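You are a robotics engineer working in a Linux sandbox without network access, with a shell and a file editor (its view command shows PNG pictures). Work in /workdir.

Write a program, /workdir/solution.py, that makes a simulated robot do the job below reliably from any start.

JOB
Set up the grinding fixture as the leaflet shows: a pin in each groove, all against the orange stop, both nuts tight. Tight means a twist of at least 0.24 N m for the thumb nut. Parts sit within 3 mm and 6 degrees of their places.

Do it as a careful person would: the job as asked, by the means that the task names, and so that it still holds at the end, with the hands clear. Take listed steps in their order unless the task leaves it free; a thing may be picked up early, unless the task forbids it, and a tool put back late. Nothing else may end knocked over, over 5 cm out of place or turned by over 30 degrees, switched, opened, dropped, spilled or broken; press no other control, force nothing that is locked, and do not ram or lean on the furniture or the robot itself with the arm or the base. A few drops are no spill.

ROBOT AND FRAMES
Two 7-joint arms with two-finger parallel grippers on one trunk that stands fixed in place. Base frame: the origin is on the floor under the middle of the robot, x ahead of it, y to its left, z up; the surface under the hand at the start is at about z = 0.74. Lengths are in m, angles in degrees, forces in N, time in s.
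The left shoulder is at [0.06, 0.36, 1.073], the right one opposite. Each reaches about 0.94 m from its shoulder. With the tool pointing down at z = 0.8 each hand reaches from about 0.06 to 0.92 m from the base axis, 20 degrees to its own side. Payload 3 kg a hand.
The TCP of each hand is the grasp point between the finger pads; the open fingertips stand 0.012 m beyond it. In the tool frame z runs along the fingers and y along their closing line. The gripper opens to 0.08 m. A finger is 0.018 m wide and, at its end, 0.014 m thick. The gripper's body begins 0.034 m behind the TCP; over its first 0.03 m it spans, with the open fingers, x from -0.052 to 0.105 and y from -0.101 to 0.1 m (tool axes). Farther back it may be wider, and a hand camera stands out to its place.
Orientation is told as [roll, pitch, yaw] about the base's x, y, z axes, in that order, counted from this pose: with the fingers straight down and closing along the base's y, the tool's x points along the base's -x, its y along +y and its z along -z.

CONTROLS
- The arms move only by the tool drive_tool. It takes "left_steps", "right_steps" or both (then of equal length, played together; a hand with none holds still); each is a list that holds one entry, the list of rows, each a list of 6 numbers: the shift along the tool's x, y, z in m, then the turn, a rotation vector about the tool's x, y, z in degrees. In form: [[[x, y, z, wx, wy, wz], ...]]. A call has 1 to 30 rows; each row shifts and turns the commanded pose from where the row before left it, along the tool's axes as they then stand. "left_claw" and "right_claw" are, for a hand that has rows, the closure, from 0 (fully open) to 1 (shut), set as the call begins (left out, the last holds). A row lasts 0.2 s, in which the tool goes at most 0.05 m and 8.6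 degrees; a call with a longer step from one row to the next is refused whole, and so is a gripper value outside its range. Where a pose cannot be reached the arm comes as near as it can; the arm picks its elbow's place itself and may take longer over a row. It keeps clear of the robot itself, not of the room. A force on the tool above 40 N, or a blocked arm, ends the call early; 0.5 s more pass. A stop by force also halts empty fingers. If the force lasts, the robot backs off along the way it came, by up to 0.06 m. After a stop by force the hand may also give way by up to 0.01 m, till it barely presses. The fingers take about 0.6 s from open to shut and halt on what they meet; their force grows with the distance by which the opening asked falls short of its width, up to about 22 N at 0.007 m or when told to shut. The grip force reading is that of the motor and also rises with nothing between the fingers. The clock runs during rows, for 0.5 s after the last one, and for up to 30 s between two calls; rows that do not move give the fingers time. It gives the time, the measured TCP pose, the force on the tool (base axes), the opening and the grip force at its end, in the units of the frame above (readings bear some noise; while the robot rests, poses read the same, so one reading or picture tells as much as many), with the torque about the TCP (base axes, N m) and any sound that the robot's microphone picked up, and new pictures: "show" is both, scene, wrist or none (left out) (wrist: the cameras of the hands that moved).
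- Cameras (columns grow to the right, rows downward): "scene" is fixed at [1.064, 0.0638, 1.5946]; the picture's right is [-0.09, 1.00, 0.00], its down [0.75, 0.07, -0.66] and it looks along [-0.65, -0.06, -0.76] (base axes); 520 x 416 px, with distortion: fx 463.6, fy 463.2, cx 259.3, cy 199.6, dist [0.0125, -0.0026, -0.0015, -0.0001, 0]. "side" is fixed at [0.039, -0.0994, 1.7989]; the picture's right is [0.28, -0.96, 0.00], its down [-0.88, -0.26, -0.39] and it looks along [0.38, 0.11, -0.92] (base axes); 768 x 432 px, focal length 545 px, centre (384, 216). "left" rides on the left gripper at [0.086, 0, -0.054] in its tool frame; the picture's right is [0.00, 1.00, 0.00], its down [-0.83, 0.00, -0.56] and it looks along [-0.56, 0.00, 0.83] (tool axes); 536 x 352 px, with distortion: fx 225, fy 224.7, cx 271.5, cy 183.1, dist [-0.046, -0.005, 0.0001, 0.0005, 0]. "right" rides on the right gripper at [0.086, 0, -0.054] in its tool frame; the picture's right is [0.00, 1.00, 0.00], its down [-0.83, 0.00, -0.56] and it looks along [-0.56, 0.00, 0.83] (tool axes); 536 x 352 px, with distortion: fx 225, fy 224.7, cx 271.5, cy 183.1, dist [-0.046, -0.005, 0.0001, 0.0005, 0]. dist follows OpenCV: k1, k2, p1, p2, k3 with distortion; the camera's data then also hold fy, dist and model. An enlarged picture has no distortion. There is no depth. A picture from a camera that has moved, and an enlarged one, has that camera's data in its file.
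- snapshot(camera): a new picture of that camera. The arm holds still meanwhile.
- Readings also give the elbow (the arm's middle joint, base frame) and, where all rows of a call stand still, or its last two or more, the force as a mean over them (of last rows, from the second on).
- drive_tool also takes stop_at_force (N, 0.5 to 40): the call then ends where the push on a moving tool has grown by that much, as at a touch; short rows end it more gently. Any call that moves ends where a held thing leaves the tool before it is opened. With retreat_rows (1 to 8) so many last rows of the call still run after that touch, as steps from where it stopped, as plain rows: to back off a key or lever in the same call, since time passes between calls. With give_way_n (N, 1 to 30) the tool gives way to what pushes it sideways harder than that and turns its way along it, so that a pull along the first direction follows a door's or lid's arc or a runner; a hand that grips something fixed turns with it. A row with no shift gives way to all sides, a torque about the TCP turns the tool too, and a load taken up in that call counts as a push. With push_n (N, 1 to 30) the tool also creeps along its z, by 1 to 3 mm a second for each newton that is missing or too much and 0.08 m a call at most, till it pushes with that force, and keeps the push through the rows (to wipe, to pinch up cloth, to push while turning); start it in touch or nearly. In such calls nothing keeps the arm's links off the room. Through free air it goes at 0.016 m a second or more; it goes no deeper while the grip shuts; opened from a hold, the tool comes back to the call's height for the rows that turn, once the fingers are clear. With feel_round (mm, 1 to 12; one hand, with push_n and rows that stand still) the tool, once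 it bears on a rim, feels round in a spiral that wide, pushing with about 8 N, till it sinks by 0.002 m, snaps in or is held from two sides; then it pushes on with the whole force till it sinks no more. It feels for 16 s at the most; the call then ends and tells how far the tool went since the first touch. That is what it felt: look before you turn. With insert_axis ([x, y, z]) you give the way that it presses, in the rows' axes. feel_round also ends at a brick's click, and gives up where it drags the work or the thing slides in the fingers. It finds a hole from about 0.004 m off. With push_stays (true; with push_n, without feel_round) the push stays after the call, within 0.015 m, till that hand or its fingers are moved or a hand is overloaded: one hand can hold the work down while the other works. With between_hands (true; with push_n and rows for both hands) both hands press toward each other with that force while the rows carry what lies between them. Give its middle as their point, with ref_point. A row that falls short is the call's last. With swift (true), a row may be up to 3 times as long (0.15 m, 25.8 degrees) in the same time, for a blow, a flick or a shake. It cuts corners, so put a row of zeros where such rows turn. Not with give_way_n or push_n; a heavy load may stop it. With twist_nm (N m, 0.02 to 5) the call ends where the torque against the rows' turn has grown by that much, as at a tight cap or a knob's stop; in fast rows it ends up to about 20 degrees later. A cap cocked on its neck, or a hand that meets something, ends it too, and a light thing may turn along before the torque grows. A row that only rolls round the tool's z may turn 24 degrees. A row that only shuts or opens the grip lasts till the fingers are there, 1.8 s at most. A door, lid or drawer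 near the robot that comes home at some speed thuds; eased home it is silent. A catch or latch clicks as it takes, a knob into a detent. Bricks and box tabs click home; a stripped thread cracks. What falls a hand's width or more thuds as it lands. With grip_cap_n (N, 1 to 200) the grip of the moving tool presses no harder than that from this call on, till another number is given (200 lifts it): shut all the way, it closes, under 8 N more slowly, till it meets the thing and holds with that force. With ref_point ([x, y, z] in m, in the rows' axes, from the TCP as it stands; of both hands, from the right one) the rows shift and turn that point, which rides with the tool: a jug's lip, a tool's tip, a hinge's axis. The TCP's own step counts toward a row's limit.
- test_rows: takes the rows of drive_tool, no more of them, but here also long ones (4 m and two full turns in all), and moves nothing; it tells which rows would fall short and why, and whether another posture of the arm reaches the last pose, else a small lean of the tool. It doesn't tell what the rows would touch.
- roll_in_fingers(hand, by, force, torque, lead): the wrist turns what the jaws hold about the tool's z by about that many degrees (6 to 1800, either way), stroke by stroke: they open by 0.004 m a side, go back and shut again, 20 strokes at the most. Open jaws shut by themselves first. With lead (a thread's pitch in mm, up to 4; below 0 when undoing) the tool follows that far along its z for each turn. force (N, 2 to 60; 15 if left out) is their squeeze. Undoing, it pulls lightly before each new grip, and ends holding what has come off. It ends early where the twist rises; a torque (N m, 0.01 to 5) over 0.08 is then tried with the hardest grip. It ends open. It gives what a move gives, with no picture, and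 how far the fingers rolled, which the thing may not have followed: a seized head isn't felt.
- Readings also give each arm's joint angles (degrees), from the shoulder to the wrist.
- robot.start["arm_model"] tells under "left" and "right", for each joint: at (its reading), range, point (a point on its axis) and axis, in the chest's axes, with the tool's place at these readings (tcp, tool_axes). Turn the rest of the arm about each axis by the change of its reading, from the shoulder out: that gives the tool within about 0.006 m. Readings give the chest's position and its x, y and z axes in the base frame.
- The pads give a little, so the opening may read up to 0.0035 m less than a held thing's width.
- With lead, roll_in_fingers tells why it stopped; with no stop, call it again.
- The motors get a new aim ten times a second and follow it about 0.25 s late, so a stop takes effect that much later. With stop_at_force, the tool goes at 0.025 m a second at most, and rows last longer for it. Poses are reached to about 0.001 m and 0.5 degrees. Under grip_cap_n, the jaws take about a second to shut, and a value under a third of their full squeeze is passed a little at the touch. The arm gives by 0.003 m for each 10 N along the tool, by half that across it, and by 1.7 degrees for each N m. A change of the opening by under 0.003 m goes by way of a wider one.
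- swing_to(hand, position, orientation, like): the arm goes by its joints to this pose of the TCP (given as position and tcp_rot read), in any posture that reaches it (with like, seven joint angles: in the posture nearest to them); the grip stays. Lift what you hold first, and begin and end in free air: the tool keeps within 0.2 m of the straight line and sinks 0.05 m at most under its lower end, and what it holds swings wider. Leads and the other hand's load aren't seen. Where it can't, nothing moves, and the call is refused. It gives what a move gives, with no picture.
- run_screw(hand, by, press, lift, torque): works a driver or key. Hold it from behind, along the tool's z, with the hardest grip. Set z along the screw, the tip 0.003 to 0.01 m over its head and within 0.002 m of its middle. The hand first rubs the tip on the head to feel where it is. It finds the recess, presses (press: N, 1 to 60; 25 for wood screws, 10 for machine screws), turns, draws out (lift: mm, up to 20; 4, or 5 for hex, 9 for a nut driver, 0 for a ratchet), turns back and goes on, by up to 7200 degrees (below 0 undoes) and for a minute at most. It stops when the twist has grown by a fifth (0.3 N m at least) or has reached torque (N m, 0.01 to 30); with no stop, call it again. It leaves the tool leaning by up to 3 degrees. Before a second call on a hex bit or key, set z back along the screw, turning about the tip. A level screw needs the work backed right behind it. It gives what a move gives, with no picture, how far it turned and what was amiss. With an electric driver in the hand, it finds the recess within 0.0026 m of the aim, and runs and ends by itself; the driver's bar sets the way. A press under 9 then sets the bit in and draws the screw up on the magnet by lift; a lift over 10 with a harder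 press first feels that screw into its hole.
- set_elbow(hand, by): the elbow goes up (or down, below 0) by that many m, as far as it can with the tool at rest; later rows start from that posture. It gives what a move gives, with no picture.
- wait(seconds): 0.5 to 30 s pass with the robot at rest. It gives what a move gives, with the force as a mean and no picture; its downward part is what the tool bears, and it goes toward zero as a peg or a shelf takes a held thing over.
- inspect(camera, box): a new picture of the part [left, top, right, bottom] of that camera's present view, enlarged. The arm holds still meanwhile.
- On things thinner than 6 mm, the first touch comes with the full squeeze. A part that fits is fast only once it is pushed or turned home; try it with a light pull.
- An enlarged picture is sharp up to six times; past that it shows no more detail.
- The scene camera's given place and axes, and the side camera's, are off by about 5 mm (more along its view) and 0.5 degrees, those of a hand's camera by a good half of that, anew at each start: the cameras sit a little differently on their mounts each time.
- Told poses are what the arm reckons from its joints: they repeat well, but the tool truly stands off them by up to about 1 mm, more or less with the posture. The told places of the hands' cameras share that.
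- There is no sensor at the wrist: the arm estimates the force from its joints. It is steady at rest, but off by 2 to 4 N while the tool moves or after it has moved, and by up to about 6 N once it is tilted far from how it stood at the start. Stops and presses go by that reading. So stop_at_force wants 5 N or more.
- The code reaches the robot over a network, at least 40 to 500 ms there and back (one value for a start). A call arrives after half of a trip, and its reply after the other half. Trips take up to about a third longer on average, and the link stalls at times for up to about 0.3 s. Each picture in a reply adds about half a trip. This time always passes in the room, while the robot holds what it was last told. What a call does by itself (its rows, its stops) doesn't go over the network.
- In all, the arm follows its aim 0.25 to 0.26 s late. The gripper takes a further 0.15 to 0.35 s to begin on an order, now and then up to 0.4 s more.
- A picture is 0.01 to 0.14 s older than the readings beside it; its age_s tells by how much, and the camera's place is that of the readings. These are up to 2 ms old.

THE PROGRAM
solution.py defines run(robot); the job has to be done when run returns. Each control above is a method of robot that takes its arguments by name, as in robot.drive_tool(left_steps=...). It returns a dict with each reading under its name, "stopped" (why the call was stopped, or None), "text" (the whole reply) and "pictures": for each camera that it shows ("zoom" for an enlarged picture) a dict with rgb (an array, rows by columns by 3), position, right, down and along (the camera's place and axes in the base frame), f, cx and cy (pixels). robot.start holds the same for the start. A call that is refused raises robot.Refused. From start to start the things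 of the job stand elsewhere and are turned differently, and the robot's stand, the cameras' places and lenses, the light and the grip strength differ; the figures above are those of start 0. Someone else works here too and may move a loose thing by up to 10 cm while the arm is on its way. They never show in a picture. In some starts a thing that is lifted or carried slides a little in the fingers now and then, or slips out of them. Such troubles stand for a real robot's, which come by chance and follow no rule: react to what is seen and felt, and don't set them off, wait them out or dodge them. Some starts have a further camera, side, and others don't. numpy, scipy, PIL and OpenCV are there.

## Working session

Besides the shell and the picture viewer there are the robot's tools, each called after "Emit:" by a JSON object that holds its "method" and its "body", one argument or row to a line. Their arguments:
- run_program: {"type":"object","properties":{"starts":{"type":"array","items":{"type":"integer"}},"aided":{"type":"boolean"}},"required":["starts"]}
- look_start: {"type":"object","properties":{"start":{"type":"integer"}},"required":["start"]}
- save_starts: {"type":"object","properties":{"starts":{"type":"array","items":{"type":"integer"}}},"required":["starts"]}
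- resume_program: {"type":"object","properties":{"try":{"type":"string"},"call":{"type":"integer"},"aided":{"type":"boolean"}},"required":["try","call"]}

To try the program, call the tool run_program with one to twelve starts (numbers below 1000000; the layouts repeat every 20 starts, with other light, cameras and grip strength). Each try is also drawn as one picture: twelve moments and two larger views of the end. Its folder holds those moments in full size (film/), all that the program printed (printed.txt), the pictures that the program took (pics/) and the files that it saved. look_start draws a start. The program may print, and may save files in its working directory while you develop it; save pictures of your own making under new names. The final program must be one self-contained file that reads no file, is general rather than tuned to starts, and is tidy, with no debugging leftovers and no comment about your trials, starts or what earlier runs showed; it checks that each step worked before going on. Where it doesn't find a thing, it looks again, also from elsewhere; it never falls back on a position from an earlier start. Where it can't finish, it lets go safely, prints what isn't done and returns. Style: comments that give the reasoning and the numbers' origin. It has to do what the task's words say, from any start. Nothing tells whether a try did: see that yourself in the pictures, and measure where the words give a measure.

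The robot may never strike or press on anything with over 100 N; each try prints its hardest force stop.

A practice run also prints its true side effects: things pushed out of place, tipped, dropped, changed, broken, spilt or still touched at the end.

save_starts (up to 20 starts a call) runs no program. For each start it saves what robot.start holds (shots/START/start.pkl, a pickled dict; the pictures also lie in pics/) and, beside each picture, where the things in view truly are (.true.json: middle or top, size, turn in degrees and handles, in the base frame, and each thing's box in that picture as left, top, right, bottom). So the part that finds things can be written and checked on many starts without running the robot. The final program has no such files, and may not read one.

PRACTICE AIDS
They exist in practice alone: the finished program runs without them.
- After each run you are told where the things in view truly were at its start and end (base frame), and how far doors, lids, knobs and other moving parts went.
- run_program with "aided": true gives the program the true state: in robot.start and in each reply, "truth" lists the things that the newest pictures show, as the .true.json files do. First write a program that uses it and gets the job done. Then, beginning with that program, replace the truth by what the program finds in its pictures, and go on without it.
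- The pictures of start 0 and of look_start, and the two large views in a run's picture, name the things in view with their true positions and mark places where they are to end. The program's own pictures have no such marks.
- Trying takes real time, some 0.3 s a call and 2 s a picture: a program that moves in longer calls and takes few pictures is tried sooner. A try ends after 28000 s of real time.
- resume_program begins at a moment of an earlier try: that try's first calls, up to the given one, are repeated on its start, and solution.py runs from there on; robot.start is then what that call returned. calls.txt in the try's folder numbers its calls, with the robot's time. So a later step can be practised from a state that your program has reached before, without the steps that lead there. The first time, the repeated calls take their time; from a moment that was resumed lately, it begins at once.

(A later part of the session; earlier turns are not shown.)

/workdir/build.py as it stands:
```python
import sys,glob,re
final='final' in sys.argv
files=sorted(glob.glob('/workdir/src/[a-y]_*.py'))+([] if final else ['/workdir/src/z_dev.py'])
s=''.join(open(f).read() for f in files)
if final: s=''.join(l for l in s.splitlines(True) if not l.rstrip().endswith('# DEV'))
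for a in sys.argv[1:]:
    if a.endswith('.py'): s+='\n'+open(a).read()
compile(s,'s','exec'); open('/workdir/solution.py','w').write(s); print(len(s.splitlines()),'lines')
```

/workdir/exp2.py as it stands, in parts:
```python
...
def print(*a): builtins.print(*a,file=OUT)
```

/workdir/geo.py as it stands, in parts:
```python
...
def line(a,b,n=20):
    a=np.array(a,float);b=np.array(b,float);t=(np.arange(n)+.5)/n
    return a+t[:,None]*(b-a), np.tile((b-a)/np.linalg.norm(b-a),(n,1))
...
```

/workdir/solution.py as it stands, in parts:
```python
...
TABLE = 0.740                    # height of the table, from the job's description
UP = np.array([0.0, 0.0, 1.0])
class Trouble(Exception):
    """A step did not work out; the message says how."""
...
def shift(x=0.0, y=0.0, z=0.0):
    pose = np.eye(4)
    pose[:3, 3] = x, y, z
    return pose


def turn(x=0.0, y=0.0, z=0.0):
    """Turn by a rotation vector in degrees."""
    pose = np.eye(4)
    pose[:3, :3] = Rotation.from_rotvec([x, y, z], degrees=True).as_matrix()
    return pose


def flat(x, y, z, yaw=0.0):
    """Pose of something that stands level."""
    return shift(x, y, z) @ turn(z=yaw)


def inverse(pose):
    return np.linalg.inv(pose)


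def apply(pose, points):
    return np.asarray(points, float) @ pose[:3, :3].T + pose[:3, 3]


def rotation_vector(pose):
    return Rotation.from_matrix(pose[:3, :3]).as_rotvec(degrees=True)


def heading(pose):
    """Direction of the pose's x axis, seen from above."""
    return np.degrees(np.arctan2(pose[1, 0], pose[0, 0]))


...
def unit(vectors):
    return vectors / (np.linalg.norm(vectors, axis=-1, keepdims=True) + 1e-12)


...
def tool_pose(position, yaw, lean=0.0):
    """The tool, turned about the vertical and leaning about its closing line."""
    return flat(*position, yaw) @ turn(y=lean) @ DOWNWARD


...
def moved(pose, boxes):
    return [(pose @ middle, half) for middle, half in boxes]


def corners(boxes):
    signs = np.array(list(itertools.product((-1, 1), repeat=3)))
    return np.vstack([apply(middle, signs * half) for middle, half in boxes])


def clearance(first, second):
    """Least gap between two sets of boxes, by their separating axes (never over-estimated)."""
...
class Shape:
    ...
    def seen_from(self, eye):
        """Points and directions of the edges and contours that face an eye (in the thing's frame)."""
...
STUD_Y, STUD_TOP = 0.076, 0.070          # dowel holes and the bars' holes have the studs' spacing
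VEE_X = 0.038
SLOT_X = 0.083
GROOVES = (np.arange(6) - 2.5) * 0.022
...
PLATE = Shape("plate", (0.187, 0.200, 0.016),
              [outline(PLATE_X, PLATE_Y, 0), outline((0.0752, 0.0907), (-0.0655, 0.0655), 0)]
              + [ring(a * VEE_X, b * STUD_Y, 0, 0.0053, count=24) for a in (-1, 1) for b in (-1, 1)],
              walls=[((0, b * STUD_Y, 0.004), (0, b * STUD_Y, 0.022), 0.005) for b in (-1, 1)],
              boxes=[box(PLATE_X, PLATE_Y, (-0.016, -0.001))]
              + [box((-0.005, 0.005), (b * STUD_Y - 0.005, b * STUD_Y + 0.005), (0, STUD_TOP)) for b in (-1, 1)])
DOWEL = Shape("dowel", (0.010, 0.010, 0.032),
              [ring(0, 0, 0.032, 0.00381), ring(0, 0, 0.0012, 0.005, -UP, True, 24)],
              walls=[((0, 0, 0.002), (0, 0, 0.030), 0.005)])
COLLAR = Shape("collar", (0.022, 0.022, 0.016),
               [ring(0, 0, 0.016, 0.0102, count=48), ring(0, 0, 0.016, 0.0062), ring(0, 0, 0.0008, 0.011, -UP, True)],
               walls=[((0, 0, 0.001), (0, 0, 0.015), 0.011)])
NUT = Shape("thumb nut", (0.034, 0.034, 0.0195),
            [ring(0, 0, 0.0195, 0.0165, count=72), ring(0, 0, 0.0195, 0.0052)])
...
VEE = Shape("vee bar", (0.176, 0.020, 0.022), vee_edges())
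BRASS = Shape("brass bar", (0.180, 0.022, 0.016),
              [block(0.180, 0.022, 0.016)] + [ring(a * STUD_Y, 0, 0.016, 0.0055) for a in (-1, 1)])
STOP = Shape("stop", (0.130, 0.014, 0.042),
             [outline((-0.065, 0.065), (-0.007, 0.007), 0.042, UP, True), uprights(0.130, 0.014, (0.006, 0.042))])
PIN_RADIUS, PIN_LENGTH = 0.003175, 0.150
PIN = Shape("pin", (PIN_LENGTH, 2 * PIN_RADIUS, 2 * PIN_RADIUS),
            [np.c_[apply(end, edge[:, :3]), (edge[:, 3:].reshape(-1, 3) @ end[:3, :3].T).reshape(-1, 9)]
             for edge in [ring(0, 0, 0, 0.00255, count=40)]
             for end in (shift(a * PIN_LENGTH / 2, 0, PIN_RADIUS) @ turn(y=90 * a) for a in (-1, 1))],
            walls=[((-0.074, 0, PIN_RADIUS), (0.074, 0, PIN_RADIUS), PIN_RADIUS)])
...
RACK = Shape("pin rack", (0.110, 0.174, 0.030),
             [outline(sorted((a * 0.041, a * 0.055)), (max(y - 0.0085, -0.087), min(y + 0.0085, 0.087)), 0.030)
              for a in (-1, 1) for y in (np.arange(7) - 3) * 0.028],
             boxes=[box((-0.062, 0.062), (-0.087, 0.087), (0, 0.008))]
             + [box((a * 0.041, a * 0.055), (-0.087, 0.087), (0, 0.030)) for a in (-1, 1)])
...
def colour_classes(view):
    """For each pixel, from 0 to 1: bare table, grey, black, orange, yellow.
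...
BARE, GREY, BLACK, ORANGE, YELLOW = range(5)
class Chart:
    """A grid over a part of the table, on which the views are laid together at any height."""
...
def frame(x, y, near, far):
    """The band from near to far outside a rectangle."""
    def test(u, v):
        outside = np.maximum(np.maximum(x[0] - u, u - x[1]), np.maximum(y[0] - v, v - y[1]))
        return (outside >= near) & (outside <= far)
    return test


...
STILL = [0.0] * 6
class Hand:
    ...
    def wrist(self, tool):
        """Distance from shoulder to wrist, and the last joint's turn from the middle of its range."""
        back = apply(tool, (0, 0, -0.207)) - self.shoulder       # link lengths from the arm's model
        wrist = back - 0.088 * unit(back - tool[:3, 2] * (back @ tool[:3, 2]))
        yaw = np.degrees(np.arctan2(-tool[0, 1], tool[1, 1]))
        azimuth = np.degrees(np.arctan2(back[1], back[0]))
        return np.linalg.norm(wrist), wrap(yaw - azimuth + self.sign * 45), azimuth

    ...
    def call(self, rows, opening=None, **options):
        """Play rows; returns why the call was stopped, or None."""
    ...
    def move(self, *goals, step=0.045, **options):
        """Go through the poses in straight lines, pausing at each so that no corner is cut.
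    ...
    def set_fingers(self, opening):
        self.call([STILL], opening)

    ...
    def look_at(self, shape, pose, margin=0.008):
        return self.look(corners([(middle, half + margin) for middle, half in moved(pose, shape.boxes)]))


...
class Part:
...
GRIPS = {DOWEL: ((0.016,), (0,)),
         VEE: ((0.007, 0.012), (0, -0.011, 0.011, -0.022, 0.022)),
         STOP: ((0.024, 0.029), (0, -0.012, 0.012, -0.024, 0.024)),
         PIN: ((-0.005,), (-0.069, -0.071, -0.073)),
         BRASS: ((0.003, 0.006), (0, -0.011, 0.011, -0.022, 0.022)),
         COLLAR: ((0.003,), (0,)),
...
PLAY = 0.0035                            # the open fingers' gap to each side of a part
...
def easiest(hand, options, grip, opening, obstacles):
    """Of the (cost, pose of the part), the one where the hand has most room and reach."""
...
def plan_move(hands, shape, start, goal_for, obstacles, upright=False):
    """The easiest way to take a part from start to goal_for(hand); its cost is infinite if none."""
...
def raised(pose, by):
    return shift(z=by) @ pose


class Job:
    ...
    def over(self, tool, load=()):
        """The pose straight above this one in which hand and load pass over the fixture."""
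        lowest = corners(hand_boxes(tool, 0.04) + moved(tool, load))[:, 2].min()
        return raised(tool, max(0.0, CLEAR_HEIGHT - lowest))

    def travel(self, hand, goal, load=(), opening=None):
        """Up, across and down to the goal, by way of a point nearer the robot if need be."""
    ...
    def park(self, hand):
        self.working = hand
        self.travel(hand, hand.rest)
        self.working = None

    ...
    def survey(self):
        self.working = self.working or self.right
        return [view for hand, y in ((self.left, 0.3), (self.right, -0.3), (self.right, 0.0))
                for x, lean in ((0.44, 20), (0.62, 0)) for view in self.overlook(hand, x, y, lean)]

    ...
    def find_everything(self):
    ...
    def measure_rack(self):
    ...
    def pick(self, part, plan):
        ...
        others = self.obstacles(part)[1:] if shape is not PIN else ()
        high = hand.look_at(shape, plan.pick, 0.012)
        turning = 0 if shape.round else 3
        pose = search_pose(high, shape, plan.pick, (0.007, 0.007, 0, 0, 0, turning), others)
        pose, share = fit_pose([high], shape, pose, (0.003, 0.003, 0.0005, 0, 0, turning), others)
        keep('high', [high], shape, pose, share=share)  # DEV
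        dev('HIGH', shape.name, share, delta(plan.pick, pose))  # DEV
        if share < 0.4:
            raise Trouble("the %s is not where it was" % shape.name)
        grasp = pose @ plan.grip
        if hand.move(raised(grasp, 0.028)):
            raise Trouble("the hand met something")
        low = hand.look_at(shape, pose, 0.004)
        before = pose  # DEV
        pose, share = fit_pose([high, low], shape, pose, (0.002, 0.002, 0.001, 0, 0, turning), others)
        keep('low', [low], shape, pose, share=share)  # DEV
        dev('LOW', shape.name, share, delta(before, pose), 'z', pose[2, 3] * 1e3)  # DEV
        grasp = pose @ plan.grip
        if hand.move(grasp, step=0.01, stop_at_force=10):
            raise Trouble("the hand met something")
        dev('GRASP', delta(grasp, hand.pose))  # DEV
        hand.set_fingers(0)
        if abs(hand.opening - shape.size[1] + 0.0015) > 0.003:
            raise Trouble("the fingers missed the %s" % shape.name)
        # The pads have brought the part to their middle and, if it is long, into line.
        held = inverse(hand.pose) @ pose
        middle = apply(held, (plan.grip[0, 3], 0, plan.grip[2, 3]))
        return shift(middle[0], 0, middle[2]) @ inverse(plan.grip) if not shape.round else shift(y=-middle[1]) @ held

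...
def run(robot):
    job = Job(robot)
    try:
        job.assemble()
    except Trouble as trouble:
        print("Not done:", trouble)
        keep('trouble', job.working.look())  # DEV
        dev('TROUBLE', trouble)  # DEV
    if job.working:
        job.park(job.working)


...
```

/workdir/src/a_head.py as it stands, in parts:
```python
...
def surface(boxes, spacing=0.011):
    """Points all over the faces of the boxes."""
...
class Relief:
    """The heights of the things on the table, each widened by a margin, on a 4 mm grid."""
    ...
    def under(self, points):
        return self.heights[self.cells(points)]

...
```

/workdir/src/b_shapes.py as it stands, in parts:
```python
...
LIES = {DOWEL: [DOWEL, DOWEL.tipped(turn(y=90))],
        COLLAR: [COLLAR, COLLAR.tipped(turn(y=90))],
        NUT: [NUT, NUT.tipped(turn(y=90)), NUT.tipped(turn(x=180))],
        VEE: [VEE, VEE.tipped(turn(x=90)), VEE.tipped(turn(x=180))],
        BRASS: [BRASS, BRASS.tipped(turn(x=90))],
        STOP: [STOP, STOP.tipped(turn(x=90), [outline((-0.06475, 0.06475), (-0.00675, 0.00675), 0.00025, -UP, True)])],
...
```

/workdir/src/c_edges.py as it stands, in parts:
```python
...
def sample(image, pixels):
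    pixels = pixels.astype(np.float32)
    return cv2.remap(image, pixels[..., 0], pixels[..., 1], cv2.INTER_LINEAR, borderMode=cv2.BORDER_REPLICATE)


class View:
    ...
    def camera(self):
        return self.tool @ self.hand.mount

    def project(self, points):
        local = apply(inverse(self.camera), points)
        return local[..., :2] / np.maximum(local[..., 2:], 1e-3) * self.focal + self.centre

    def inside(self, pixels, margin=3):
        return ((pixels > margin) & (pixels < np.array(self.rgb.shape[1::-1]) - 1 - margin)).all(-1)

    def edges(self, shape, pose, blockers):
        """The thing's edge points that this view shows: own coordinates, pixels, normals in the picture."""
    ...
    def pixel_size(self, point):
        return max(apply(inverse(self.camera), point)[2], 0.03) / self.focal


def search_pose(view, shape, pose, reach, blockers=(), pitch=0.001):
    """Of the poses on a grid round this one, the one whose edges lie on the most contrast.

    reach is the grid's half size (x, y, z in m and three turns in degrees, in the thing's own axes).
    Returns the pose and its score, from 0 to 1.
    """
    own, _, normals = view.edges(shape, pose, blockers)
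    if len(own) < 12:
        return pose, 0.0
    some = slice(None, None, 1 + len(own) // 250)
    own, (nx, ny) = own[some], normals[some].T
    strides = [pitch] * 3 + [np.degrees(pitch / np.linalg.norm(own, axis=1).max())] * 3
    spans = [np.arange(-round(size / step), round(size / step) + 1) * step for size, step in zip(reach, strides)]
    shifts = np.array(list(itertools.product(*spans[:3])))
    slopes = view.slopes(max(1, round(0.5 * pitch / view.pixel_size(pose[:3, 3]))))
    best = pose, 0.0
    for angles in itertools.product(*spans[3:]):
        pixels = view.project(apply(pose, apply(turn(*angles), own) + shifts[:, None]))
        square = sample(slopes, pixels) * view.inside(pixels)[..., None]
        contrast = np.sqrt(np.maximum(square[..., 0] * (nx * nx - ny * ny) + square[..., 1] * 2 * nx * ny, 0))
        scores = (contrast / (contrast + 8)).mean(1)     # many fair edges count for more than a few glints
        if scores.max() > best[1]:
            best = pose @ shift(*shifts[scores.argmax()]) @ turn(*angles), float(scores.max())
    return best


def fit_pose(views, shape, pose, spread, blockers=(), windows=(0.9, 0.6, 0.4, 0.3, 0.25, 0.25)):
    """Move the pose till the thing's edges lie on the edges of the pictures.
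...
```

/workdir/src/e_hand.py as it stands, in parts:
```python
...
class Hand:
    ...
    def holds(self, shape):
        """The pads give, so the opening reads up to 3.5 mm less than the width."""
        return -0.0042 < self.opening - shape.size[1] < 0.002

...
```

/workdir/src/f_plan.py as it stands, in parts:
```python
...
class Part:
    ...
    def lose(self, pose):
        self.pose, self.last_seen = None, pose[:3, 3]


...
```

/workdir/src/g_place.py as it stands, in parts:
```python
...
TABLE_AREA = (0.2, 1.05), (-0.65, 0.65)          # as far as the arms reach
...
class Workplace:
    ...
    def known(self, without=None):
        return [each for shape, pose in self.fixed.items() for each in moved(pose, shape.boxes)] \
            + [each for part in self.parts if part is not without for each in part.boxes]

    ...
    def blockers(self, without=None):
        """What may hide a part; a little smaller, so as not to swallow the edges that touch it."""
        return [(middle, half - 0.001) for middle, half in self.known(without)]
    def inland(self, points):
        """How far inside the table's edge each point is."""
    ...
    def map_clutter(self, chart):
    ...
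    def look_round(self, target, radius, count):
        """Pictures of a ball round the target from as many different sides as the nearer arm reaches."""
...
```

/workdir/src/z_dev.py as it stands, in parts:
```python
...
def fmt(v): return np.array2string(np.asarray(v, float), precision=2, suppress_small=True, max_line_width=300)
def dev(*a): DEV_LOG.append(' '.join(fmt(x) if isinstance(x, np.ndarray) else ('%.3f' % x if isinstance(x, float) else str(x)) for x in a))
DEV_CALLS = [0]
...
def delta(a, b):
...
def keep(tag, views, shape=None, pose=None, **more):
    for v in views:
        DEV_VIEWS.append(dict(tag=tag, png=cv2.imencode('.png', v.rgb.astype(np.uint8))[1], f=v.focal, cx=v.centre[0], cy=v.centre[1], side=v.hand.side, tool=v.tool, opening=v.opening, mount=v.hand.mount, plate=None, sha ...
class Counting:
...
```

```bash
cd /workdir; cat > src/h_seek.py <<'E'


# ---------------------------------------------------------------------------------------------
# Finding a part again, however and wherever it lies
# ---------------------------------------------------------------------------------------------

COLOURS = {DOWEL: GREY, COLLAR: GREY, PIN: GREY, VEE: BLACK, NUT: BLACK, BRASS: YELLOW, STOP: ORANGE}


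def resting(shape, relief, spots, yaw):
    """The poses in which the shape comes to rest over the spots, borne at two points of its length."""
    along = np.linspace(-0.45, 0.45, 2 * int(shape.size[0] / 0.014 + 1)) * shape.size[0]
    forward = flat(0, 0, 0, yaw)[:3, 0]
    back, front = np.split(relief.under(spots[:, None] + along[:, None] * forward[:2]), 2, axis=1)
    behind, ahead = np.split(along, 2)
    slopes = ((front[:, None] - back[:, :, None]) / (ahead - behind[:, None]))
    middles = (back[:, :, None] - slopes * behind[:, None]).reshape(len(spots), -1)
    pitch = -np.arctan(slopes.reshape(len(spots), -1)[np.arange(len(spots)), middles.argmax(1)])
    poses = np.tile(np.eye(4), (len(spots), 1, 1))
    poses[:, :3, :3] = Rotation.from_euler("ZY", np.c_[np.full(len(spots), np.radians(yaw)), pitch]).as_matrix()
    poses[:, :3, 3] = np.c_[spots, middles.max(1)]
    if shape.kind is PIN:                # a pin sinks 4 mm into the grooves and into the rack's notches
        sunk = poses[poses[:, 2, 3] > TABLE + 0.02]
        poses = np.vstack([poses, shift(z=-0.004) @ sunk])
    return poses


def each_apply(poses, points):
    return points @ poses[:, :3, :3].transpose(0, 2, 1) + poses[:, None, :3, 3]


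def unexplained(view, things, blockers, pitch, target):
    """The view's colour steps without the edges of the things that are known to be there."""
    blur = max(1, round(0.5 * pitch / view.pixel_size(target)))
    mask = np.ones(view.rgb.shape[:2], np.float32)
    for shape, pose in things:
        _, pixels, normals = view.edges(shape, pose, blockers)
        ends = pixels[:, None] + normals[:, None, ::-1] * [[1, -1], [-1, 1]] * 0.001 / view.pixel_size(target)
        cv2.polylines(mask, list(np.rint(ends).astype(np.int32)), False, 0.02, 2 * blur + 1)
    return view.slopes(blur) * mask[..., None]


def candidates(views, kind, target, radius, things, blockers):
    """(score, shape, pose) for the best resting poses near the target, by colour and edges in all views."""
    pitch = 0.002 if kind.round else 0.003
    relief = Relief([each for shape, pose in things for each in moved(pose, shape.boxes)], 0)
    spots = np.stack(np.meshgrid(*[np.arange(-radius, radius, pitch)] * 2), -1).reshape(-1, 2)
    spots = spots[np.linalg.norm(spots, axis=1) < radius] + target[:2]
    slopes = [unexplained(view, things, blockers, pitch, target) for view in views]
    found = []
    for shape in LIES[kind]:
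        length, _, height = shape.size
        core = np.outer(np.linspace(-0.4, 0.4, 6), (length, 0, 0)) + (0, 0, 0.7 * height)
        for yaw in (0,) if shape.round else np.arange(0, 360 if shape.kind is NUT else 180, np.degrees(2 * pitch / length)):
            poses = resting(shape, relief, spots, yaw)
            for_colour = each_apply(poses, core)
            colour = np.mean([sample(colour_classes(view), view.project(for_colour))[..., COLOURS[kind]].mean(1)
                              for view in views], 0)
            poses, colour = poses[colour > 0.4], colour[colour > 0.4]
            if len(poses) == 0:
                continue
            scores, typical = [], flat(*target, yaw)
            for view, steps in zip(views, slopes):
                own, directions = shape.seen_from(apply(inverse(typical), view.camera[:3, 3]))
                own, directions = (each[::1 + len(each) // 80] for each in (own, directions))
                along = unit(view.project(apply(typical, own + 1e-4 * directions)) - view.project(apply(typical, own)))
                scores.append(edge_score(view, steps, view.project(each_apply(poses, own)), along[:, ::-1] * (-1, 1)))
            scores = np.mean(scores, 0) * np.sqrt(colour)
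            found += [(scores[k], shape, poses[k]) for k in np.argsort(-scores)[:300 if shape.round else 10]]
    best = []
    for score, shape, pose in sorted(found, key=lambda each: -each[0]):
        ends = corners(moved(pose, shape.boxes))
        rivals = [other for _, other_shape, other in best if other_shape is shape]
        if len(rivals) < 6 and all(abs(ends - corners(moved(other, shape.boxes))).max() > 0.006 for other in rivals):
            best.append((score, shape, pose))
    return best
E
python3 - <<'E'
def sub(f,a,b,n=1):
    s=open(f).read(); assert a in s,(f,a); open(f,'w').write(s.replace(a,b,n))
f='/workdir/src/c_edges.py'
sub(f,'''def search_pose(view''','''def edge_score(view, slopes, pixels, normals):
    """From 0 to 1, for each row of pixels: many fair edges count for more than a few glints."""
    nx, ny = normals.T
    square = sample(slopes, pixels) * view.inside(pixels)[..., None]
    contrast = np.sqrt(np.maximum(square[..., 0] * (nx * nx - ny * ny) + square[..., 1] * 2 * nx * ny, 0))
    return (contrast / (contrast + 8)).mean(1)


def search_pose(view''')
sub(f,'''    own, (nx, ny) = own[some], normals[some].T
''','''    own, normals = own[some], normals[some]
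''')
sub(f,'''        pixels = view.project(apply(pose, apply(turn(*angles), own) + shifts[:, None]))
        square = sample(slopes, pixels) * view.inside(pixels)[..., None]
        contrast = np.sqrt(np.maximum(square[..., 0] * (nx * nx - ny * ny) + square[..., 1] * 2 * nx * ny, 0))
        scores = (contrast / (contrast + 8)).mean(1)     # many fair edges count for more than a few glints
''','''        pixels = view.project(apply(pose, apply(turn(*angles), own) + shifts[:, None]))
        scores = edge_score(view, slopes, pixels, normals)
''')
E
cat >> src/h_seek.py <<'E'


def recognise(views, kind, target, radius, things, blockers):
    """(score, shape, pose) of the part near the target; the score is low if it is not there."""
    slopes = [unexplained(view, things, blockers, 0.001, target) for view in views]
    best = 0.0, kind, None
    for _, shape, pose in candidates(views, kind, target, radius, things, blockers):
        roll = 0 if shape.walls else 5
        pose, _ = fit_pose(views, shape, pose, (0.003, 0.003, 0.002, roll, 2, 0 if shape.round else 4), blockers,
                           windows=(2, 1.5, 1, 0.7, 0.5, 0.5))
        seen = [view.edges(shape, pose, blockers)[1:] for view in views]
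        total = sum(len(pixels) * edge_score(view, steps, pixels[None], normals)[0]
                    for view, steps, (pixels, normals) in zip(views, slopes, seen) if len(pixels))
        best = max(best, (total / (30 + sum(len(pixels) for pixels, _ in seen)), shape, pose), key=lambda each: each[0])
    return best


def seek(place, part):
    """Look for a part round where it was last seen, and then wherever a survey shows something new."""
    kind = part.shape.kind

    def found_near(spot, radius):
        things = list(place.fixed.items()) + [(each.shape, each.pose) for each in place.parts if each.boxes]
        target = np.r_[spot[:2], TABLE + 0.02]
        views = place.look_round(target, radius + 0.35 * kind.size[0], 3)
        if not views:
            return False
        score, shape, pose = recognise(views, kind, target, radius, things, place.blockers())
        keep('seek', views, kind, pose, share=score, lie=LIES[kind].index(shape), target=target, radius=radius, things=[(s.name, LIES.get(s.kind, [s]).index(s), p) for s, p in things])  # DEV
        dev('SEEK', kind.name, target * 1e3, radius, score, LIES[kind].index(shape), pose is not None and (fmt(pose[:3, 3] * 1e3), fmt(rotation_vector(pose))))  # DEV
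        if score < 0.25:
            return False
        if abs(pose[2, 3] - TABLE) < 0.003 and pose[2, 2] > 0.997:
            pose = flat(*pose[:2, 3], TABLE, heading(pose))
        part.shape, part.pose, part.last_seen = shape, pose, None
        place.clutter = [each for each in place.clutter if clearance([each], part.boxes) > 0.002]
        return True

    if found_near(part.last_seen, 0.06) or found_near(part.last_seen, 0.11):
        return
    place.map_clutter(Chart(place.survey(), *TABLE_AREA, 0.003))
    new = [middle[:3, 3] for middle, half in place.clutter if half[:2].max() < 0.5 * kind.size.max() + 0.02]
    new += [place.fixed[shape][:3, 3] for shape in (PLATE, RACK) if shape in place.fixed]
    if not any(found_near(spot, 0.11) for spot in sorted(new, key=lambda spot: np.linalg.norm(spot - part.last_seen))[:6]):
        raise Trouble("the %s is nowhere to be seen" % kind.name)
E
cat > src/i_job.py <<'E'


# ---------------------------------------------------------------------------------------------
# Handling parts
# ---------------------------------------------------------------------------------------------

SEEN = 0.3               # a part that is there shows over 0.4 of its edges, bare table under 0.2


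def level(pose):
    return flat(*pose[:3, 3], heading(pose))


class Handling(Workplace):
    def take(self, hand, part, pose, grip):
        """Shut the fingers, which are round the part."""
        shape = part.shape
        hand.set_fingers(0)
        if not hand.holds(shape):
            hand.set_fingers(shape.size[1] + 2 * PLAY)
            part.lose(pose)
            raise Trouble("the fingers missed the %s" % shape.name)
        # The pads have brought the part to their middle and, if it is long, into line.
        held = inverse(hand.pose) @ pose
        middle = apply(held, grip[:3, 3])
        hand.held = shift(y=-middle[1]) @ held if shape.round else shift(middle[0], 0, middle[2]) @ inverse(grip)
        hand.part, part.pose = part, None

    def pick(self, part, plan):
        """Measure the part from above and from near by, and take it."""
        hand, shape, pose = plan.hand, part.shape, plan.pick
        others, turning, views = self.blockers(part), 0 if shape.round else 3, []

        def measure(margin, reach):
            views.append(hand.look_at(shape, pose, margin))
            start, _ = search_pose(views[-1], shape, pose, reach, others)
            spread = (0.002, 0.002, 0.0003 if pose[2, 3] < TABLE + 0.002 else 0.0007, 0, 0, turning)
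            fitted, _ = fit_pose(views, shape, start, spread, others)
            share = fit_pose(views[-1:], shape, fitted, spread, others, windows=(0.4, 0.3))[1]
            keep('pick', views[-1:], shape.kind, fitted @ shape.upright, share=share)  # DEV
            dev('LOOK%d' % len(views), shape.name, share, delta(pose, fitted))  # DEV
            if share < SEEN:
                part.lose(pose)
                raise Trouble("the %s is not where it was" % shape.name)
            return fitted

        dev('PLAN', shape.name, hand.side, plan.cost, plan.grip[:3, 3] * 1e3, 'lean', np.degrees(np.arcsin(-plan.grip[0, 2])), 'at', pose[:3, 3] * 1e3)  # DEV
        self.travel(hand, over(pose @ plan.grip), shape.size[1] + 2 * PLAY)
        pose = measure(0.012, (0.001, 0.002, 0, 0, 0, 1) if shape is PIN else (0.007, 0.007, 0, 0, 0, turning))
        if hand.move(raised(pose @ plan.grip, 0.028)):
            raise Trouble("the hand met something above the %s" % shape.name)
        part.pose = pose = measure(0.004, (0,) * 6)
        if hand.move(pose @ plan.grip, step=0.01, stop_at_force=10):
            part.lose(pose)
            raise Trouble("the hand met something at the %s" % shape.name)
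        self.take(hand, part, pose, plan.grip)

    def still_in_grip(self, hand):
        """Measure the part's pose in the fingers; False if it has slid too far for that."""
        shape, expected = hand.part.shape, hand.pose @ hand.held
        view = hand.look_at(shape, expected, 0.006)
        pose, share = fit_pose([view], shape, expected, (0.0005, 0.001, 0.0005, 0.5, 1, 0 if shape.round else 2),
                               windows=(1, 0.7, 0.5, 0.4, 0.4))
        keep('held', [view], shape, pose, share=share, prior=expected)  # DEV
        dev('HELD', shape.name, share, delta(expected, pose))  # DEV
        if share < 0.4 or np.linalg.norm(pose[:3, 3] - expected[:3, 3]) > 0.002:
            return False
        hand.held = inverse(hand.pose) @ pose
        return True

    def let_go(self, hand):
        part, hand.part = hand.part, None
        part.pose = hand.pose @ hand.held
        hand.set_fingers(part.shape.size[1] + 2 * PLAY)

    def free_places(self, shape, near):
        """Poses on the bare table with room for the fingers all round, the handiest first."""
        relief, hull = Relief(self.obstacles(), 0.028), surface(shape.boxes)
        spots = itertools.product(np.arange(0.33, 0.80, 0.025), np.arange(-0.5, 0.51, 0.025))
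        plate = self.fixed[PLATE][:2, 3]
        for spot in sorted(spots, key=lambda xy: np.linalg.norm(xy - near[:2]) + 0.7 * np.linalg.norm(xy - plate)):
            for yaw in (0,) if shape.round else (0, 90, 45, 135):
                pose = flat(*spot, TABLE, yaw)
                points = apply(pose, hull)
                if relief.under(points).max() == TABLE and self.inland(points).min() > 0.025:
                    yield pose

    def put_down(self, hand, goal=None):
        """Set the held part on a free bit of table; with a goal, on one from where it can be fitted."""
        part, grip, obstacles = hand.part, inverse(hand.held), self.obstacles()
        shape = part.shape
        for place in self.free_places(shape, (hand.pose @ hand.held)[:3, 3]):
            turns = [place @ turn(z=yaw) for yaw in range(0, 360, 15 if shape.round else 180)]
            cost, place = easiest(hand, shape, turns, raised(grip, 0.008 if shape is PIN else 0.001), obstacles)
            if cost < 3 and (goal is None or plan_move(self.hands, shape, place, goal, obstacles).cost < 5):
                break
        else:
            raise Trouble("there is no room to put the %s down" % shape.name)
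        dev('PUT', shape.name, place[:3, 3] * 1e3, heading(place))  # DEV
        self.travel(hand, raised(place @ grip, 0.02))
        hand.move(raised(place @ grip, -0.004), step=0.003, stop_at_force=6)
        self.let_go(hand)
        part.pose = flat(*part.pose[:2, 3], TABLE, heading(part.pose))
        hand.move(over(hand.pose))

    def shift_aside(self, part, goal):
        """Bring a part that cannot be fitted from where it lies to a better place, or clear the way to it."""
        plan = plan_move(self.hands, part.shape, part.pose, None, self.obstacles(part))
        if plan.hand:
            self.pick(part, plan)
            return self.put_down(plan.hand, goal)
        loose = [each for each in self.parts if each is not part and each.boxes and not each.placed]
        for neighbour in sorted(loose, key=lambda each: clearance(each.boxes, part.boxes))[:3]:
            plan = plan_move(self.hands, neighbour.shape, neighbour.pose, None, self.obstacles(neighbour))
            if plan.hand and clearance(neighbour.boxes, part.boxes) < 0.03:
                self.pick(neighbour, plan)
                return self.put_down(plan.hand)
        part.lose(part.pose)
        raise Trouble("no hand can get at the %s" % part.shape.name)

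    def turn_over(self, part, goal):
        raise Trouble("the %s lies on its side" % part.shape.name)


# ---------------------------------------------------------------------------------------------
# The job
# ---------------------------------------------------------------------------------------------

HOLE_DEPTH = 0.012                               # of the dowel holes and of the slot
PIN_BED = 0.0179                                 # height of a pin's underside in its grooves
BRASS_BED = PIN_BED + 2 * PIN_RADIUS
COLLAR_BED = BRASS_BED + BRASS.size[2]
NUT_BED = COLLAR_BED + COLLAR.size[2]
PIN_SHORT = 0.022        # a pin is laid this far short of the stop, so that the fingers miss the other pins
THREAD = 0.0015                                  # pitch of the M10 studs
ATTEMPTS = 10                                    # moves allowed for one part


class Job(Handling):
    def insert(self, hand, goal, entry):
        """Lower the held part into the goal; entry is how high above that it first engages."""
        shape = hand.part.shape
        seat = goal @ inverse(hand.held)
        for height in (0.007, 0.002):    # the second step takes up what the first one missed
            hand.move(raised(seat, entry + height))
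        dev('ABOVE', delta(raised(goal, entry + height), hand.pose @ hand.held))  # DEV
        # A nut only slides on as far as the first turn of the thread.
        allowed = entry - 0.0028 if shape is NUT else 0.0015

        def seated():
            dev('SEAT', shape.name, delta(goal, hand.pose @ hand.held))  # DEV
            return hand.pose[2, 3] - seat[2, 3] < allowed

        if shape is PIN:
            hand.move(seat, step=0.002, stop_at_force=8)
            return seated()
        for force in (8, 18):
            hand.move(raised(seat, -0.004), step=0.002, stop_at_force=force)
            if seated():
                return True
        hand.call([STILL] * 3, push_n=15, feel_round=2, insert_axis=(-UP @ hand.pose[:3, :3]).tolist())
        if not seated() and hand.pose[2, 3] - seat[2, 3] < entry - 0.003:
            hand.move(raised(shift(*(hand.pose - seat)[:2, 3]) @ seat, -0.004), step=0.002, stop_at_force=12)
        return seated()

    def sits(self, hand, part, goal, slack=0.001):
        """Look whether the part, let go of, lies in the goal; slack is how well its height is known."""
        shape, others = part.shape, self.blockers(part)
        view = hand.look_at(shape, goal)
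        pose, share = fit_pose([view], shape, goal, (0.001, 0.001, slack, 1, 1, 0 if shape.round else 2), others)
        keep('check', [view], shape, pose, share=share, prior=goal)  # DEV
        dev('CHECK', shape.name, share, delta(goal, pose))  # DEV
        part.pose = pose
        return share > SEEN and abs(corners(part.boxes) - corners(moved(goal, shape.boxes))).max() < 0.003

    def advance(self, part, goal, entry):
        """Make one move toward having the part in the goal."""
        if part.pose is None:
            seek(self, part)
        shape = part.shape
        if shape is not shape.kind:
            return self.turn_over(part, None)
        lay = goal @ shift(x=-PIN_SHORT) if shape is PIN else goal
        plan = plan_move(self.hands, shape, part.pose, lay, self.obstacles(part))
        if plan.hand is None or part.pose[2, 2] < 0.997:
            return self.shift_aside(part, lay)
        hand = plan.hand
        self.pick(part, plan)
        self.travel(hand, raised(plan.place @ inverse(hand.held), entry + 0.014))
        for _ in range(2):
            if not self.still_in_grip(hand):
                break
            if self.insert(hand, plan.place, entry):
                return self.finish(hand, part, goal if shape is PIN else plan.place)
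            hand.move(raised(plan.place @ inverse(hand.held), entry + 0.014), step=0.01)
        print("The %s does not go in as it is held; it is put down and taken anew." % shape.name)
        self.put_down(hand, lay)

    def finish(self, hand, part, goal):
        self.let_go(hand)
        if part.shape is NUT:
            return self.run_down(hand, part, goal)
        if part.shape is PIN:
            self.push_home(hand, part, goal)
        hand.move(over(hand.pose))
        if not self.sits(hand, part, goal):
            part.lose(goal)
            raise Trouble("the %s is not in its place" % part.shape.name)
        part.placed = True

    def fit(self, kind, spot, entry):
        """Put one of the loose parts of this kind in the spot, which is given in the plate's frame."""
        goal = self.fixed[PLATE] @ spot
        lay = goal @ shift(x=-PIN_SHORT) if kind is PIN else goal
        loose = [part for part in self.parts if part.shape.kind is kind and not part.placed]
        if not loose:
            loose = [Part(kind, None)]
            loose[0].lose(goal)
            self.parts += loose
        part = min(loose, key=lambda each: np.inf if each.pose is None or each.shape is not kind else
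                   min(99, plan_move(self.hands, kind, each.pose, lay, self.obstacles(each)).cost)
                   + np.linalg.norm(each.pose[:3, 3] - goal[:3, 3]))
        for _ in range(ATTEMPTS):
            try:
                self.advance(part, goal, entry)
            except Trouble as trouble:
                print("Trying again, since %s." % trouble)
                dev('TROUBLE', trouble)  # DEV
                self.free_hands()
            if part.placed:
                return part
        raise Trouble("a %s could not be fitted" % kind.name)

    def free_hands(self):
        for hand in self.hands:
            if hand.part:
                self.put_down(hand)

    # -- pins -----------------------------------------------------------------------------------

    def push_home(self, hand, pin, goal):
        """Push a laid pin along its grooves with the shut fingers till it touches the stop."""
        stop = next(part for part in self.parts if part.shape is STOP)
        way, tool = goal[:3, 0], hand.pose
        gap = self.gap(pin, stop)
        behind = shift(*way * ((apply(pin.pose, (-PIN_LENGTH / 2, 0, 0)) - tool[:3, 3]) @ way - 0.015)) @ tool
        hand.move(behind)
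        hand.set_fingers(0)
        hand.move(shift(*way * (gap + 0.0065)) @ behind, step=0.004, stop_at_force=8)
        dev('PUSH', gap * 1e3, delta(shift(*way * (gap + 0.0065)) @ behind, hand.pose))  # DEV
        hand.move(shift(*way * -0.006) @ hand.pose)

    def gap(self, pin, stop):
        tip = apply(inverse(stop.pose) @ pin.pose, (PIN_LENGTH / 2, 0, PIN_RADIUS))
        return abs(tip[1]) - STOP.size[1] / 2

    # -- nuts -----------------------------------------------------------------------------------

    def grip_nut(self, hand, nut):
        """Open, wind the wrist back to 140 degrees before the middle of its range, and shut."""
        position = apply(nut.pose, (0, 0, GRIPS[NUT][0][0] + 0.012))
        yaw = hand.wrist(tool_pose(position, 0))[2] - hand.sign * 45 + 140
        hand.set_fingers(0.046)
        hand.move(tool_pose(position, yaw))
        hand.set_fingers(0)

    def turn_nut(self, hand, nut, angle, pace, twist):
        """Turn the gripped nut clockwise and follow its thread; returns whether the twist ended that."""
        count, before = int(np.ceil(angle / pace)), hand.yaw(hand.pose)
        stopped = hand.call([[0, 0, THREAD * angle / 360 / count, 0, 0, angle / count]] * count + [STILL] * 2,
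                            twist_nm=twist)
        nut.pose = raised(nut.pose, -THREAD * (before - hand.yaw(hand.pose)) / 360)
        dev('TURN', angle, before - hand.yaw(hand.pose), hand.reading[hand.side + '_moment'], stopped)  # DEV
        return bool(stopped)

    def run_down(self, hand, nut, seat):
        """Screw the nut down to just above its collar: tightened alone it would tip the brass bar."""
        nut.pose, nut.hand = raised(seat, nut.pose[2, 3] - seat[2, 3]), hand
        for leave in (0.002, 0.0004):
            while nut.pose[2, 3] - seat[2, 3] > leave + 0.0001:
                self.grip_nut(hand, nut)
                if self.turn_nut(hand, nut, min(280, 360 * (nut.pose[2, 3] - seat[2, 3] - leave) / THREAD), 20, 0.3):
                    break
            hand.set_fingers(0.07)
            view = hand.look_at(NUT, nut.pose, 0.012)
            pose, _ = search_pose(view, NUT, nut.pose, (0, 0, 0.008, 0, 0, 0), pitch=0.0005)
            pose, share = fit_pose([view], NUT, pose, (0.0002, 0.0002, 0.001, 0, 0, 0))
            keep('nut', [view], NUT, pose, share=share, prior=seat)  # DEV
            dev('NUT', share, delta(seat, nut.pose), delta(seat, pose))  # DEV
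            nut.pose = raised(seat, pose[2, 3] - seat[2, 3])
        nut.placed = True

    def tighten(self, nut):
        hand = nut.hand
        position = apply(nut.pose, (0, 0, GRIPS[NUT][0][0] + 0.012))
        tool = tool_pose(position, hand.wrist(tool_pose(position, 0))[2] - hand.sign * 45 + 140)
        self.travel(hand, raised(tool, 0.03), 0.046)
        for _ in range(3):
            self.grip_nut(hand, nut)
            if self.turn_nut(hand, nut, 270, 5, 0.4):
                break
        hand.set_fingers(0.046)
        dev('OPEN', hand.reading[hand.side + '_moment'])  # DEV

    def assemble(self):
        self.find_everything()
        for x, y in itertools.product((VEE_X, -VEE_X), (-STUD_Y, STUD_Y)):
            self.fit(DOWEL, flat(x, y, -HOLE_DEPTH), HOLE_DEPTH)
        for x in (VEE_X, -VEE_X):
            self.fit(VEE, flat(x, 0, 0, 90), DOWEL.size[2] - HOLE_DEPTH)
        self.fit(STOP, flat(SLOT_X, 0, -HOLE_DEPTH, 90), HOLE_DEPTH)
        self.measure_rack()
        for y in GROOVES:
            self.fit(PIN, flat(SLOT_X - STOP.size[1] / 2 - PIN_LENGTH / 2, y, PIN_BED), 0.003)
        self.fit(BRASS, flat(0, 0, BRASS_BED, 90), STUD_TOP - BRASS_BED)
        for y in (-STUD_Y, STUD_Y):
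            self.fit(COLLAR, flat(0, y, COLLAR_BED), STUD_TOP - COLLAR_BED)
        nuts = [self.fit(NUT, flat(0, y, NUT_BED), STUD_TOP - NUT_BED) for y in (-STUD_Y, STUD_Y)]
        dev('TIGHTEN at call', DEV_CALLS[0])  # DEV
        for nut in (nuts[1], nuts[0], nuts[1]):
            self.tighten(nut)


def run(robot):
    job = Job(robot)
    try:
        job.assemble()
    except Trouble as trouble:
        print("Not done:", trouble)
    job.free_hands()
    for hand in job.hands:
        job.park(hand)
E
python3 - <<'E'
def sub(f,a,b,n=1):
    s=open(f).read(); assert a in s,(f,a); open(f,'w').write(s.replace(a,b,n))
sub('/workdir/src/z_dev.py',"plate=None, shape","plate=None, told=v.told, shape")
E
python3 build.py; python3 -m pyflakes solution.py 2>&1 | head
```

```text
1614 lines
python3.13: No module named pyflakes
```

Emit:
{"method": "run_program", "body": {
  "starts": [0,1]
}}

```text
start 0: the program ran to its end; ended at 297 s after 112 calls; force stops 0; side effects: none; picture: runs/014_start0/film.png
truly, at the start (base frame, m): steel dowel middle [0.313, 0.123, 0.756], turned 120.0 degrees; steel dowel middle [0.614, 0.42, 0.756], turned 34.0 degrees; steel dowel middle [0.633, 0.166, 0.756], turned 76.0 degrees; steel dowel middle [0.413, 0.089, 0.756], turned -173.0 degrees; grooved vee bar middle [0.499, -0.352, 0.751], turned -63.0 degrees; grooved vee bar middle [0.321, -0.194, 0.751], turned 81.0 degrees; orange end stop middle [0.42, -0.174, 0.761], turned -133.0 degrees; pin blank middle [0.542, 0.351, 0.767], turned -108.0 degrees; pin blank middle [0.539, 0.322, 0.767], turned -108.0 degrees; pin blank middle [0.527, 0.297, 0.767], turned -108.0 degrees; pin blank middle [0.516, 0.271, 0.767], turned -108.0 degrees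; pin blank middle [0.512, 0.243, 0.767], turned -108.0 degrees; pin blank middle [0.501, 0.217, 0.767], turned -108.0 degrees; brass clamp bar middle [0.628, -0.225, 0.748], turned -51.0 degrees; spacer collar middle [0.517, -0.176, 0.748], turned 136.0 degrees; spacer collar middle [0.335, -0.057, 0.748], turned -3.0 degrees
truly, at the end (base frame, m): steel dowel middle [0.492, -0.051, 0.76], turned 89.0 degrees; steel dowel middle [0.35, 0.345, 0.756], turned -15.0 degrees; steel dowel middle [0.568, 0.101, 0.76], turned 136.0 degrees; steel dowel middle [0.568, -0.051, 0.76], turned 112.0 degrees; grooved vee bar middle [0.499, -0.352, 0.751], turned -63.0 degrees; grooved vee bar middle [0.321, -0.194, 0.751], turned 81.0 degrees; orange end stop middle [0.42, -0.174, 0.761], turned -133.0 degrees; pin blank middle [0.542, 0.351, 0.767], turned -108.0 degrees; pin blank middle [0.539, 0.322, 0.767], turned -108.0 degrees; pin blank middle [0.527, 0.297, 0.767], turned -108.0 degrees; pin blank middle [0.516, 0.271, 0.767], turned -108.0 degrees; pin blank middle [0.512, 0.243, 0.767], turned -108.0 degrees; pin blank middle [0.501, 0.217, 0.767], turned -108.0 degrees; brass clamp bar middle [0.628, -0.225, 0.748], turned -51.0 degrees; spacer collar middle [0.517, -0.176, 0.748], turned 136.0 degrees; spacer collar middle [0.335, -0.057, 0.748], turned -3.0 degrees
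Trying again, since the dowel slipped out of the fingers.
Trying again, since the right hand did not get there (stopped in row 27 (right hand): the arm was blocked (forearm on something outside); the commanded pose is now the measured one).
Trying again, since the right hand did not get there (stopped in row 3 (right hand): the arm was blocked (forearm on something outside); the commanded pose is now the measured one).
Trying again, since the right hand did not get there (stopped in row 3 (right hand): the arm was blocked (forearm on something outside); the commanded pose is now the measured one).
Trying again, since the right hand did not get there (stopped in row 3 (right hand): the arm was blocked (forearm on something outside); the commanded pose is now the measured one).
Trying again, since the right hand did not get there (stopped in row 3 (right hand): the arm was blocked (forearm on something outside); the commanded pose is now the measured one).
Trying again, since the right hand did not get there (stopped in row 3 (right hand): the arm was blocked (forearm on something outside); the commanded pose is now the measured one).
Trying again, since the right hand did not get there (stopped in row 3 (right hand): the arm was blocked (forearm on something outside); the commanded pose is now the measured one).
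Trying again, since the right hand did not get there (stopped in row 3 (right hand): the arm was blocked (forearm on something outside); the commanded pose is now the measured one).
Trying again, since the right hand did not get there (stopped in row 3 (right hand): the arm was blocked; the commanded pose is now the measured one).
Not done: a dowel could not be fitted
  try: real_run(Counting(robot))
         ~~~~~~~~^^^^^^^^^^^^^^^^^
  File "solution.py", line 1579, in run
    job.park(hand)
    ~~~~~~~~^^^^^^
  File "solution.py", line 1014, in park
    self.travel(hand, hand.rest, alone=False)
    ~~~~~~~~~~~^^^^^^^^^^^^^^^^^^^^^^^^^^^^^^
  File "solution.py", line 1010, in travel
    raise Trouble("the %s hand did not get there (%s)" % (hand.side, stopped or "out of reach"))
<run_path>.Trouble: the right hand did not get there (stopped in row 3 (right hand): the arm was blocked (forearm on something outside); the commanded pose is now the measured one)

start 1: the program ran to its end; ended at 992 s after 449 calls; force stops 0; side effects: none; picture: runs/014_start1/film.png
truly, at the start (base frame, m): steel dowel middle [0.469, 0.42, 0.756], turned 174.0 degrees; steel dowel middle [0.437, 0.087, 0.756], turned -4.0 degrees; steel dowel middle [0.513, 0.041, 0.756], turned -177.0 degrees; steel dowel middle [0.81, 0.273, 0.756], turned 135.0 degrees; grooved vee bar middle [0.636, -0.214, 0.751], turned -80.0 degrees; grooved vee bar middle [0.789, -0.102, 0.751], turned -89.0 degrees; orange end stop middle [0.524, -0.127, 0.761], turned -17.0 degrees; pin blank middle [0.615, 0.333, 0.767], turned -91.0 degrees; pin blank middle [0.62, 0.305, 0.767], turned -91.0 degrees; pin blank middle [0.617, 0.277, 0.767], turned -91.0 degrees; pin blank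 middle [0.613, 0.249, 0.767], turned -91.0 degrees; pin blank middle [0.619, 0.221, 0.767], turned -91.0 degrees; pin blank middle [0.615, 0.193, 0.767], turned -91.0 degrees; brass clamp bar middle [0.768, -0.269, 0.748], turned 17.0 degrees; spacer collar middle [0.485, 0.102, 0.748], turned -86.0 degrees; spacer collar middle [0.721, -0.157, 0.748], turned 102.0 degrees
truly, at the end (base frame, m): steel dowel middle [0.592, -0.051, 0.76], turned 79.0 degrees; steel dowel middle [0.668, 0.101, 0.76], turned 101.0 degrees; steel dowel middle [0.668, -0.051, 0.76], turned 52.0 degrees; steel dowel middle [0.592, 0.101, 0.76], turned 149.0 degrees; grooved vee bar middle [0.669, 0.024, 0.767], turned -90.0 degrees; grooved vee bar middle [0.593, 0.025, 0.767], turned -90.0 degrees; orange end stop middle [0.713, 0.025, 0.765], turned -90.0 degrees; pin blank middle [0.631, -0.008, 0.777], turned -90.0 degrees; pin blank middle [0.631, 0.014, 0.777], turned 90.0 degrees; pin blank middle [0.631, 0.036, 0.777], turned -90.0 degrees; pin blank middle [0.631, 0.058, 0.777], turned -90.0 degrees; pin blank middle [0.632, 0.08, 0.777], turned 90.0 degrees; pin blank middle [0.631, -0.03, 0.777], turned -90.0 degrees; brass clamp bar middle [0.629, 0.025, 0.788], turned 90.0 degrees; spacer collar middle [0.63, 0.101, 0.804], turned -116.0 degrees; spacer collar middle [0.63, -0.051, 0.804], turned 132.0 degrees
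```

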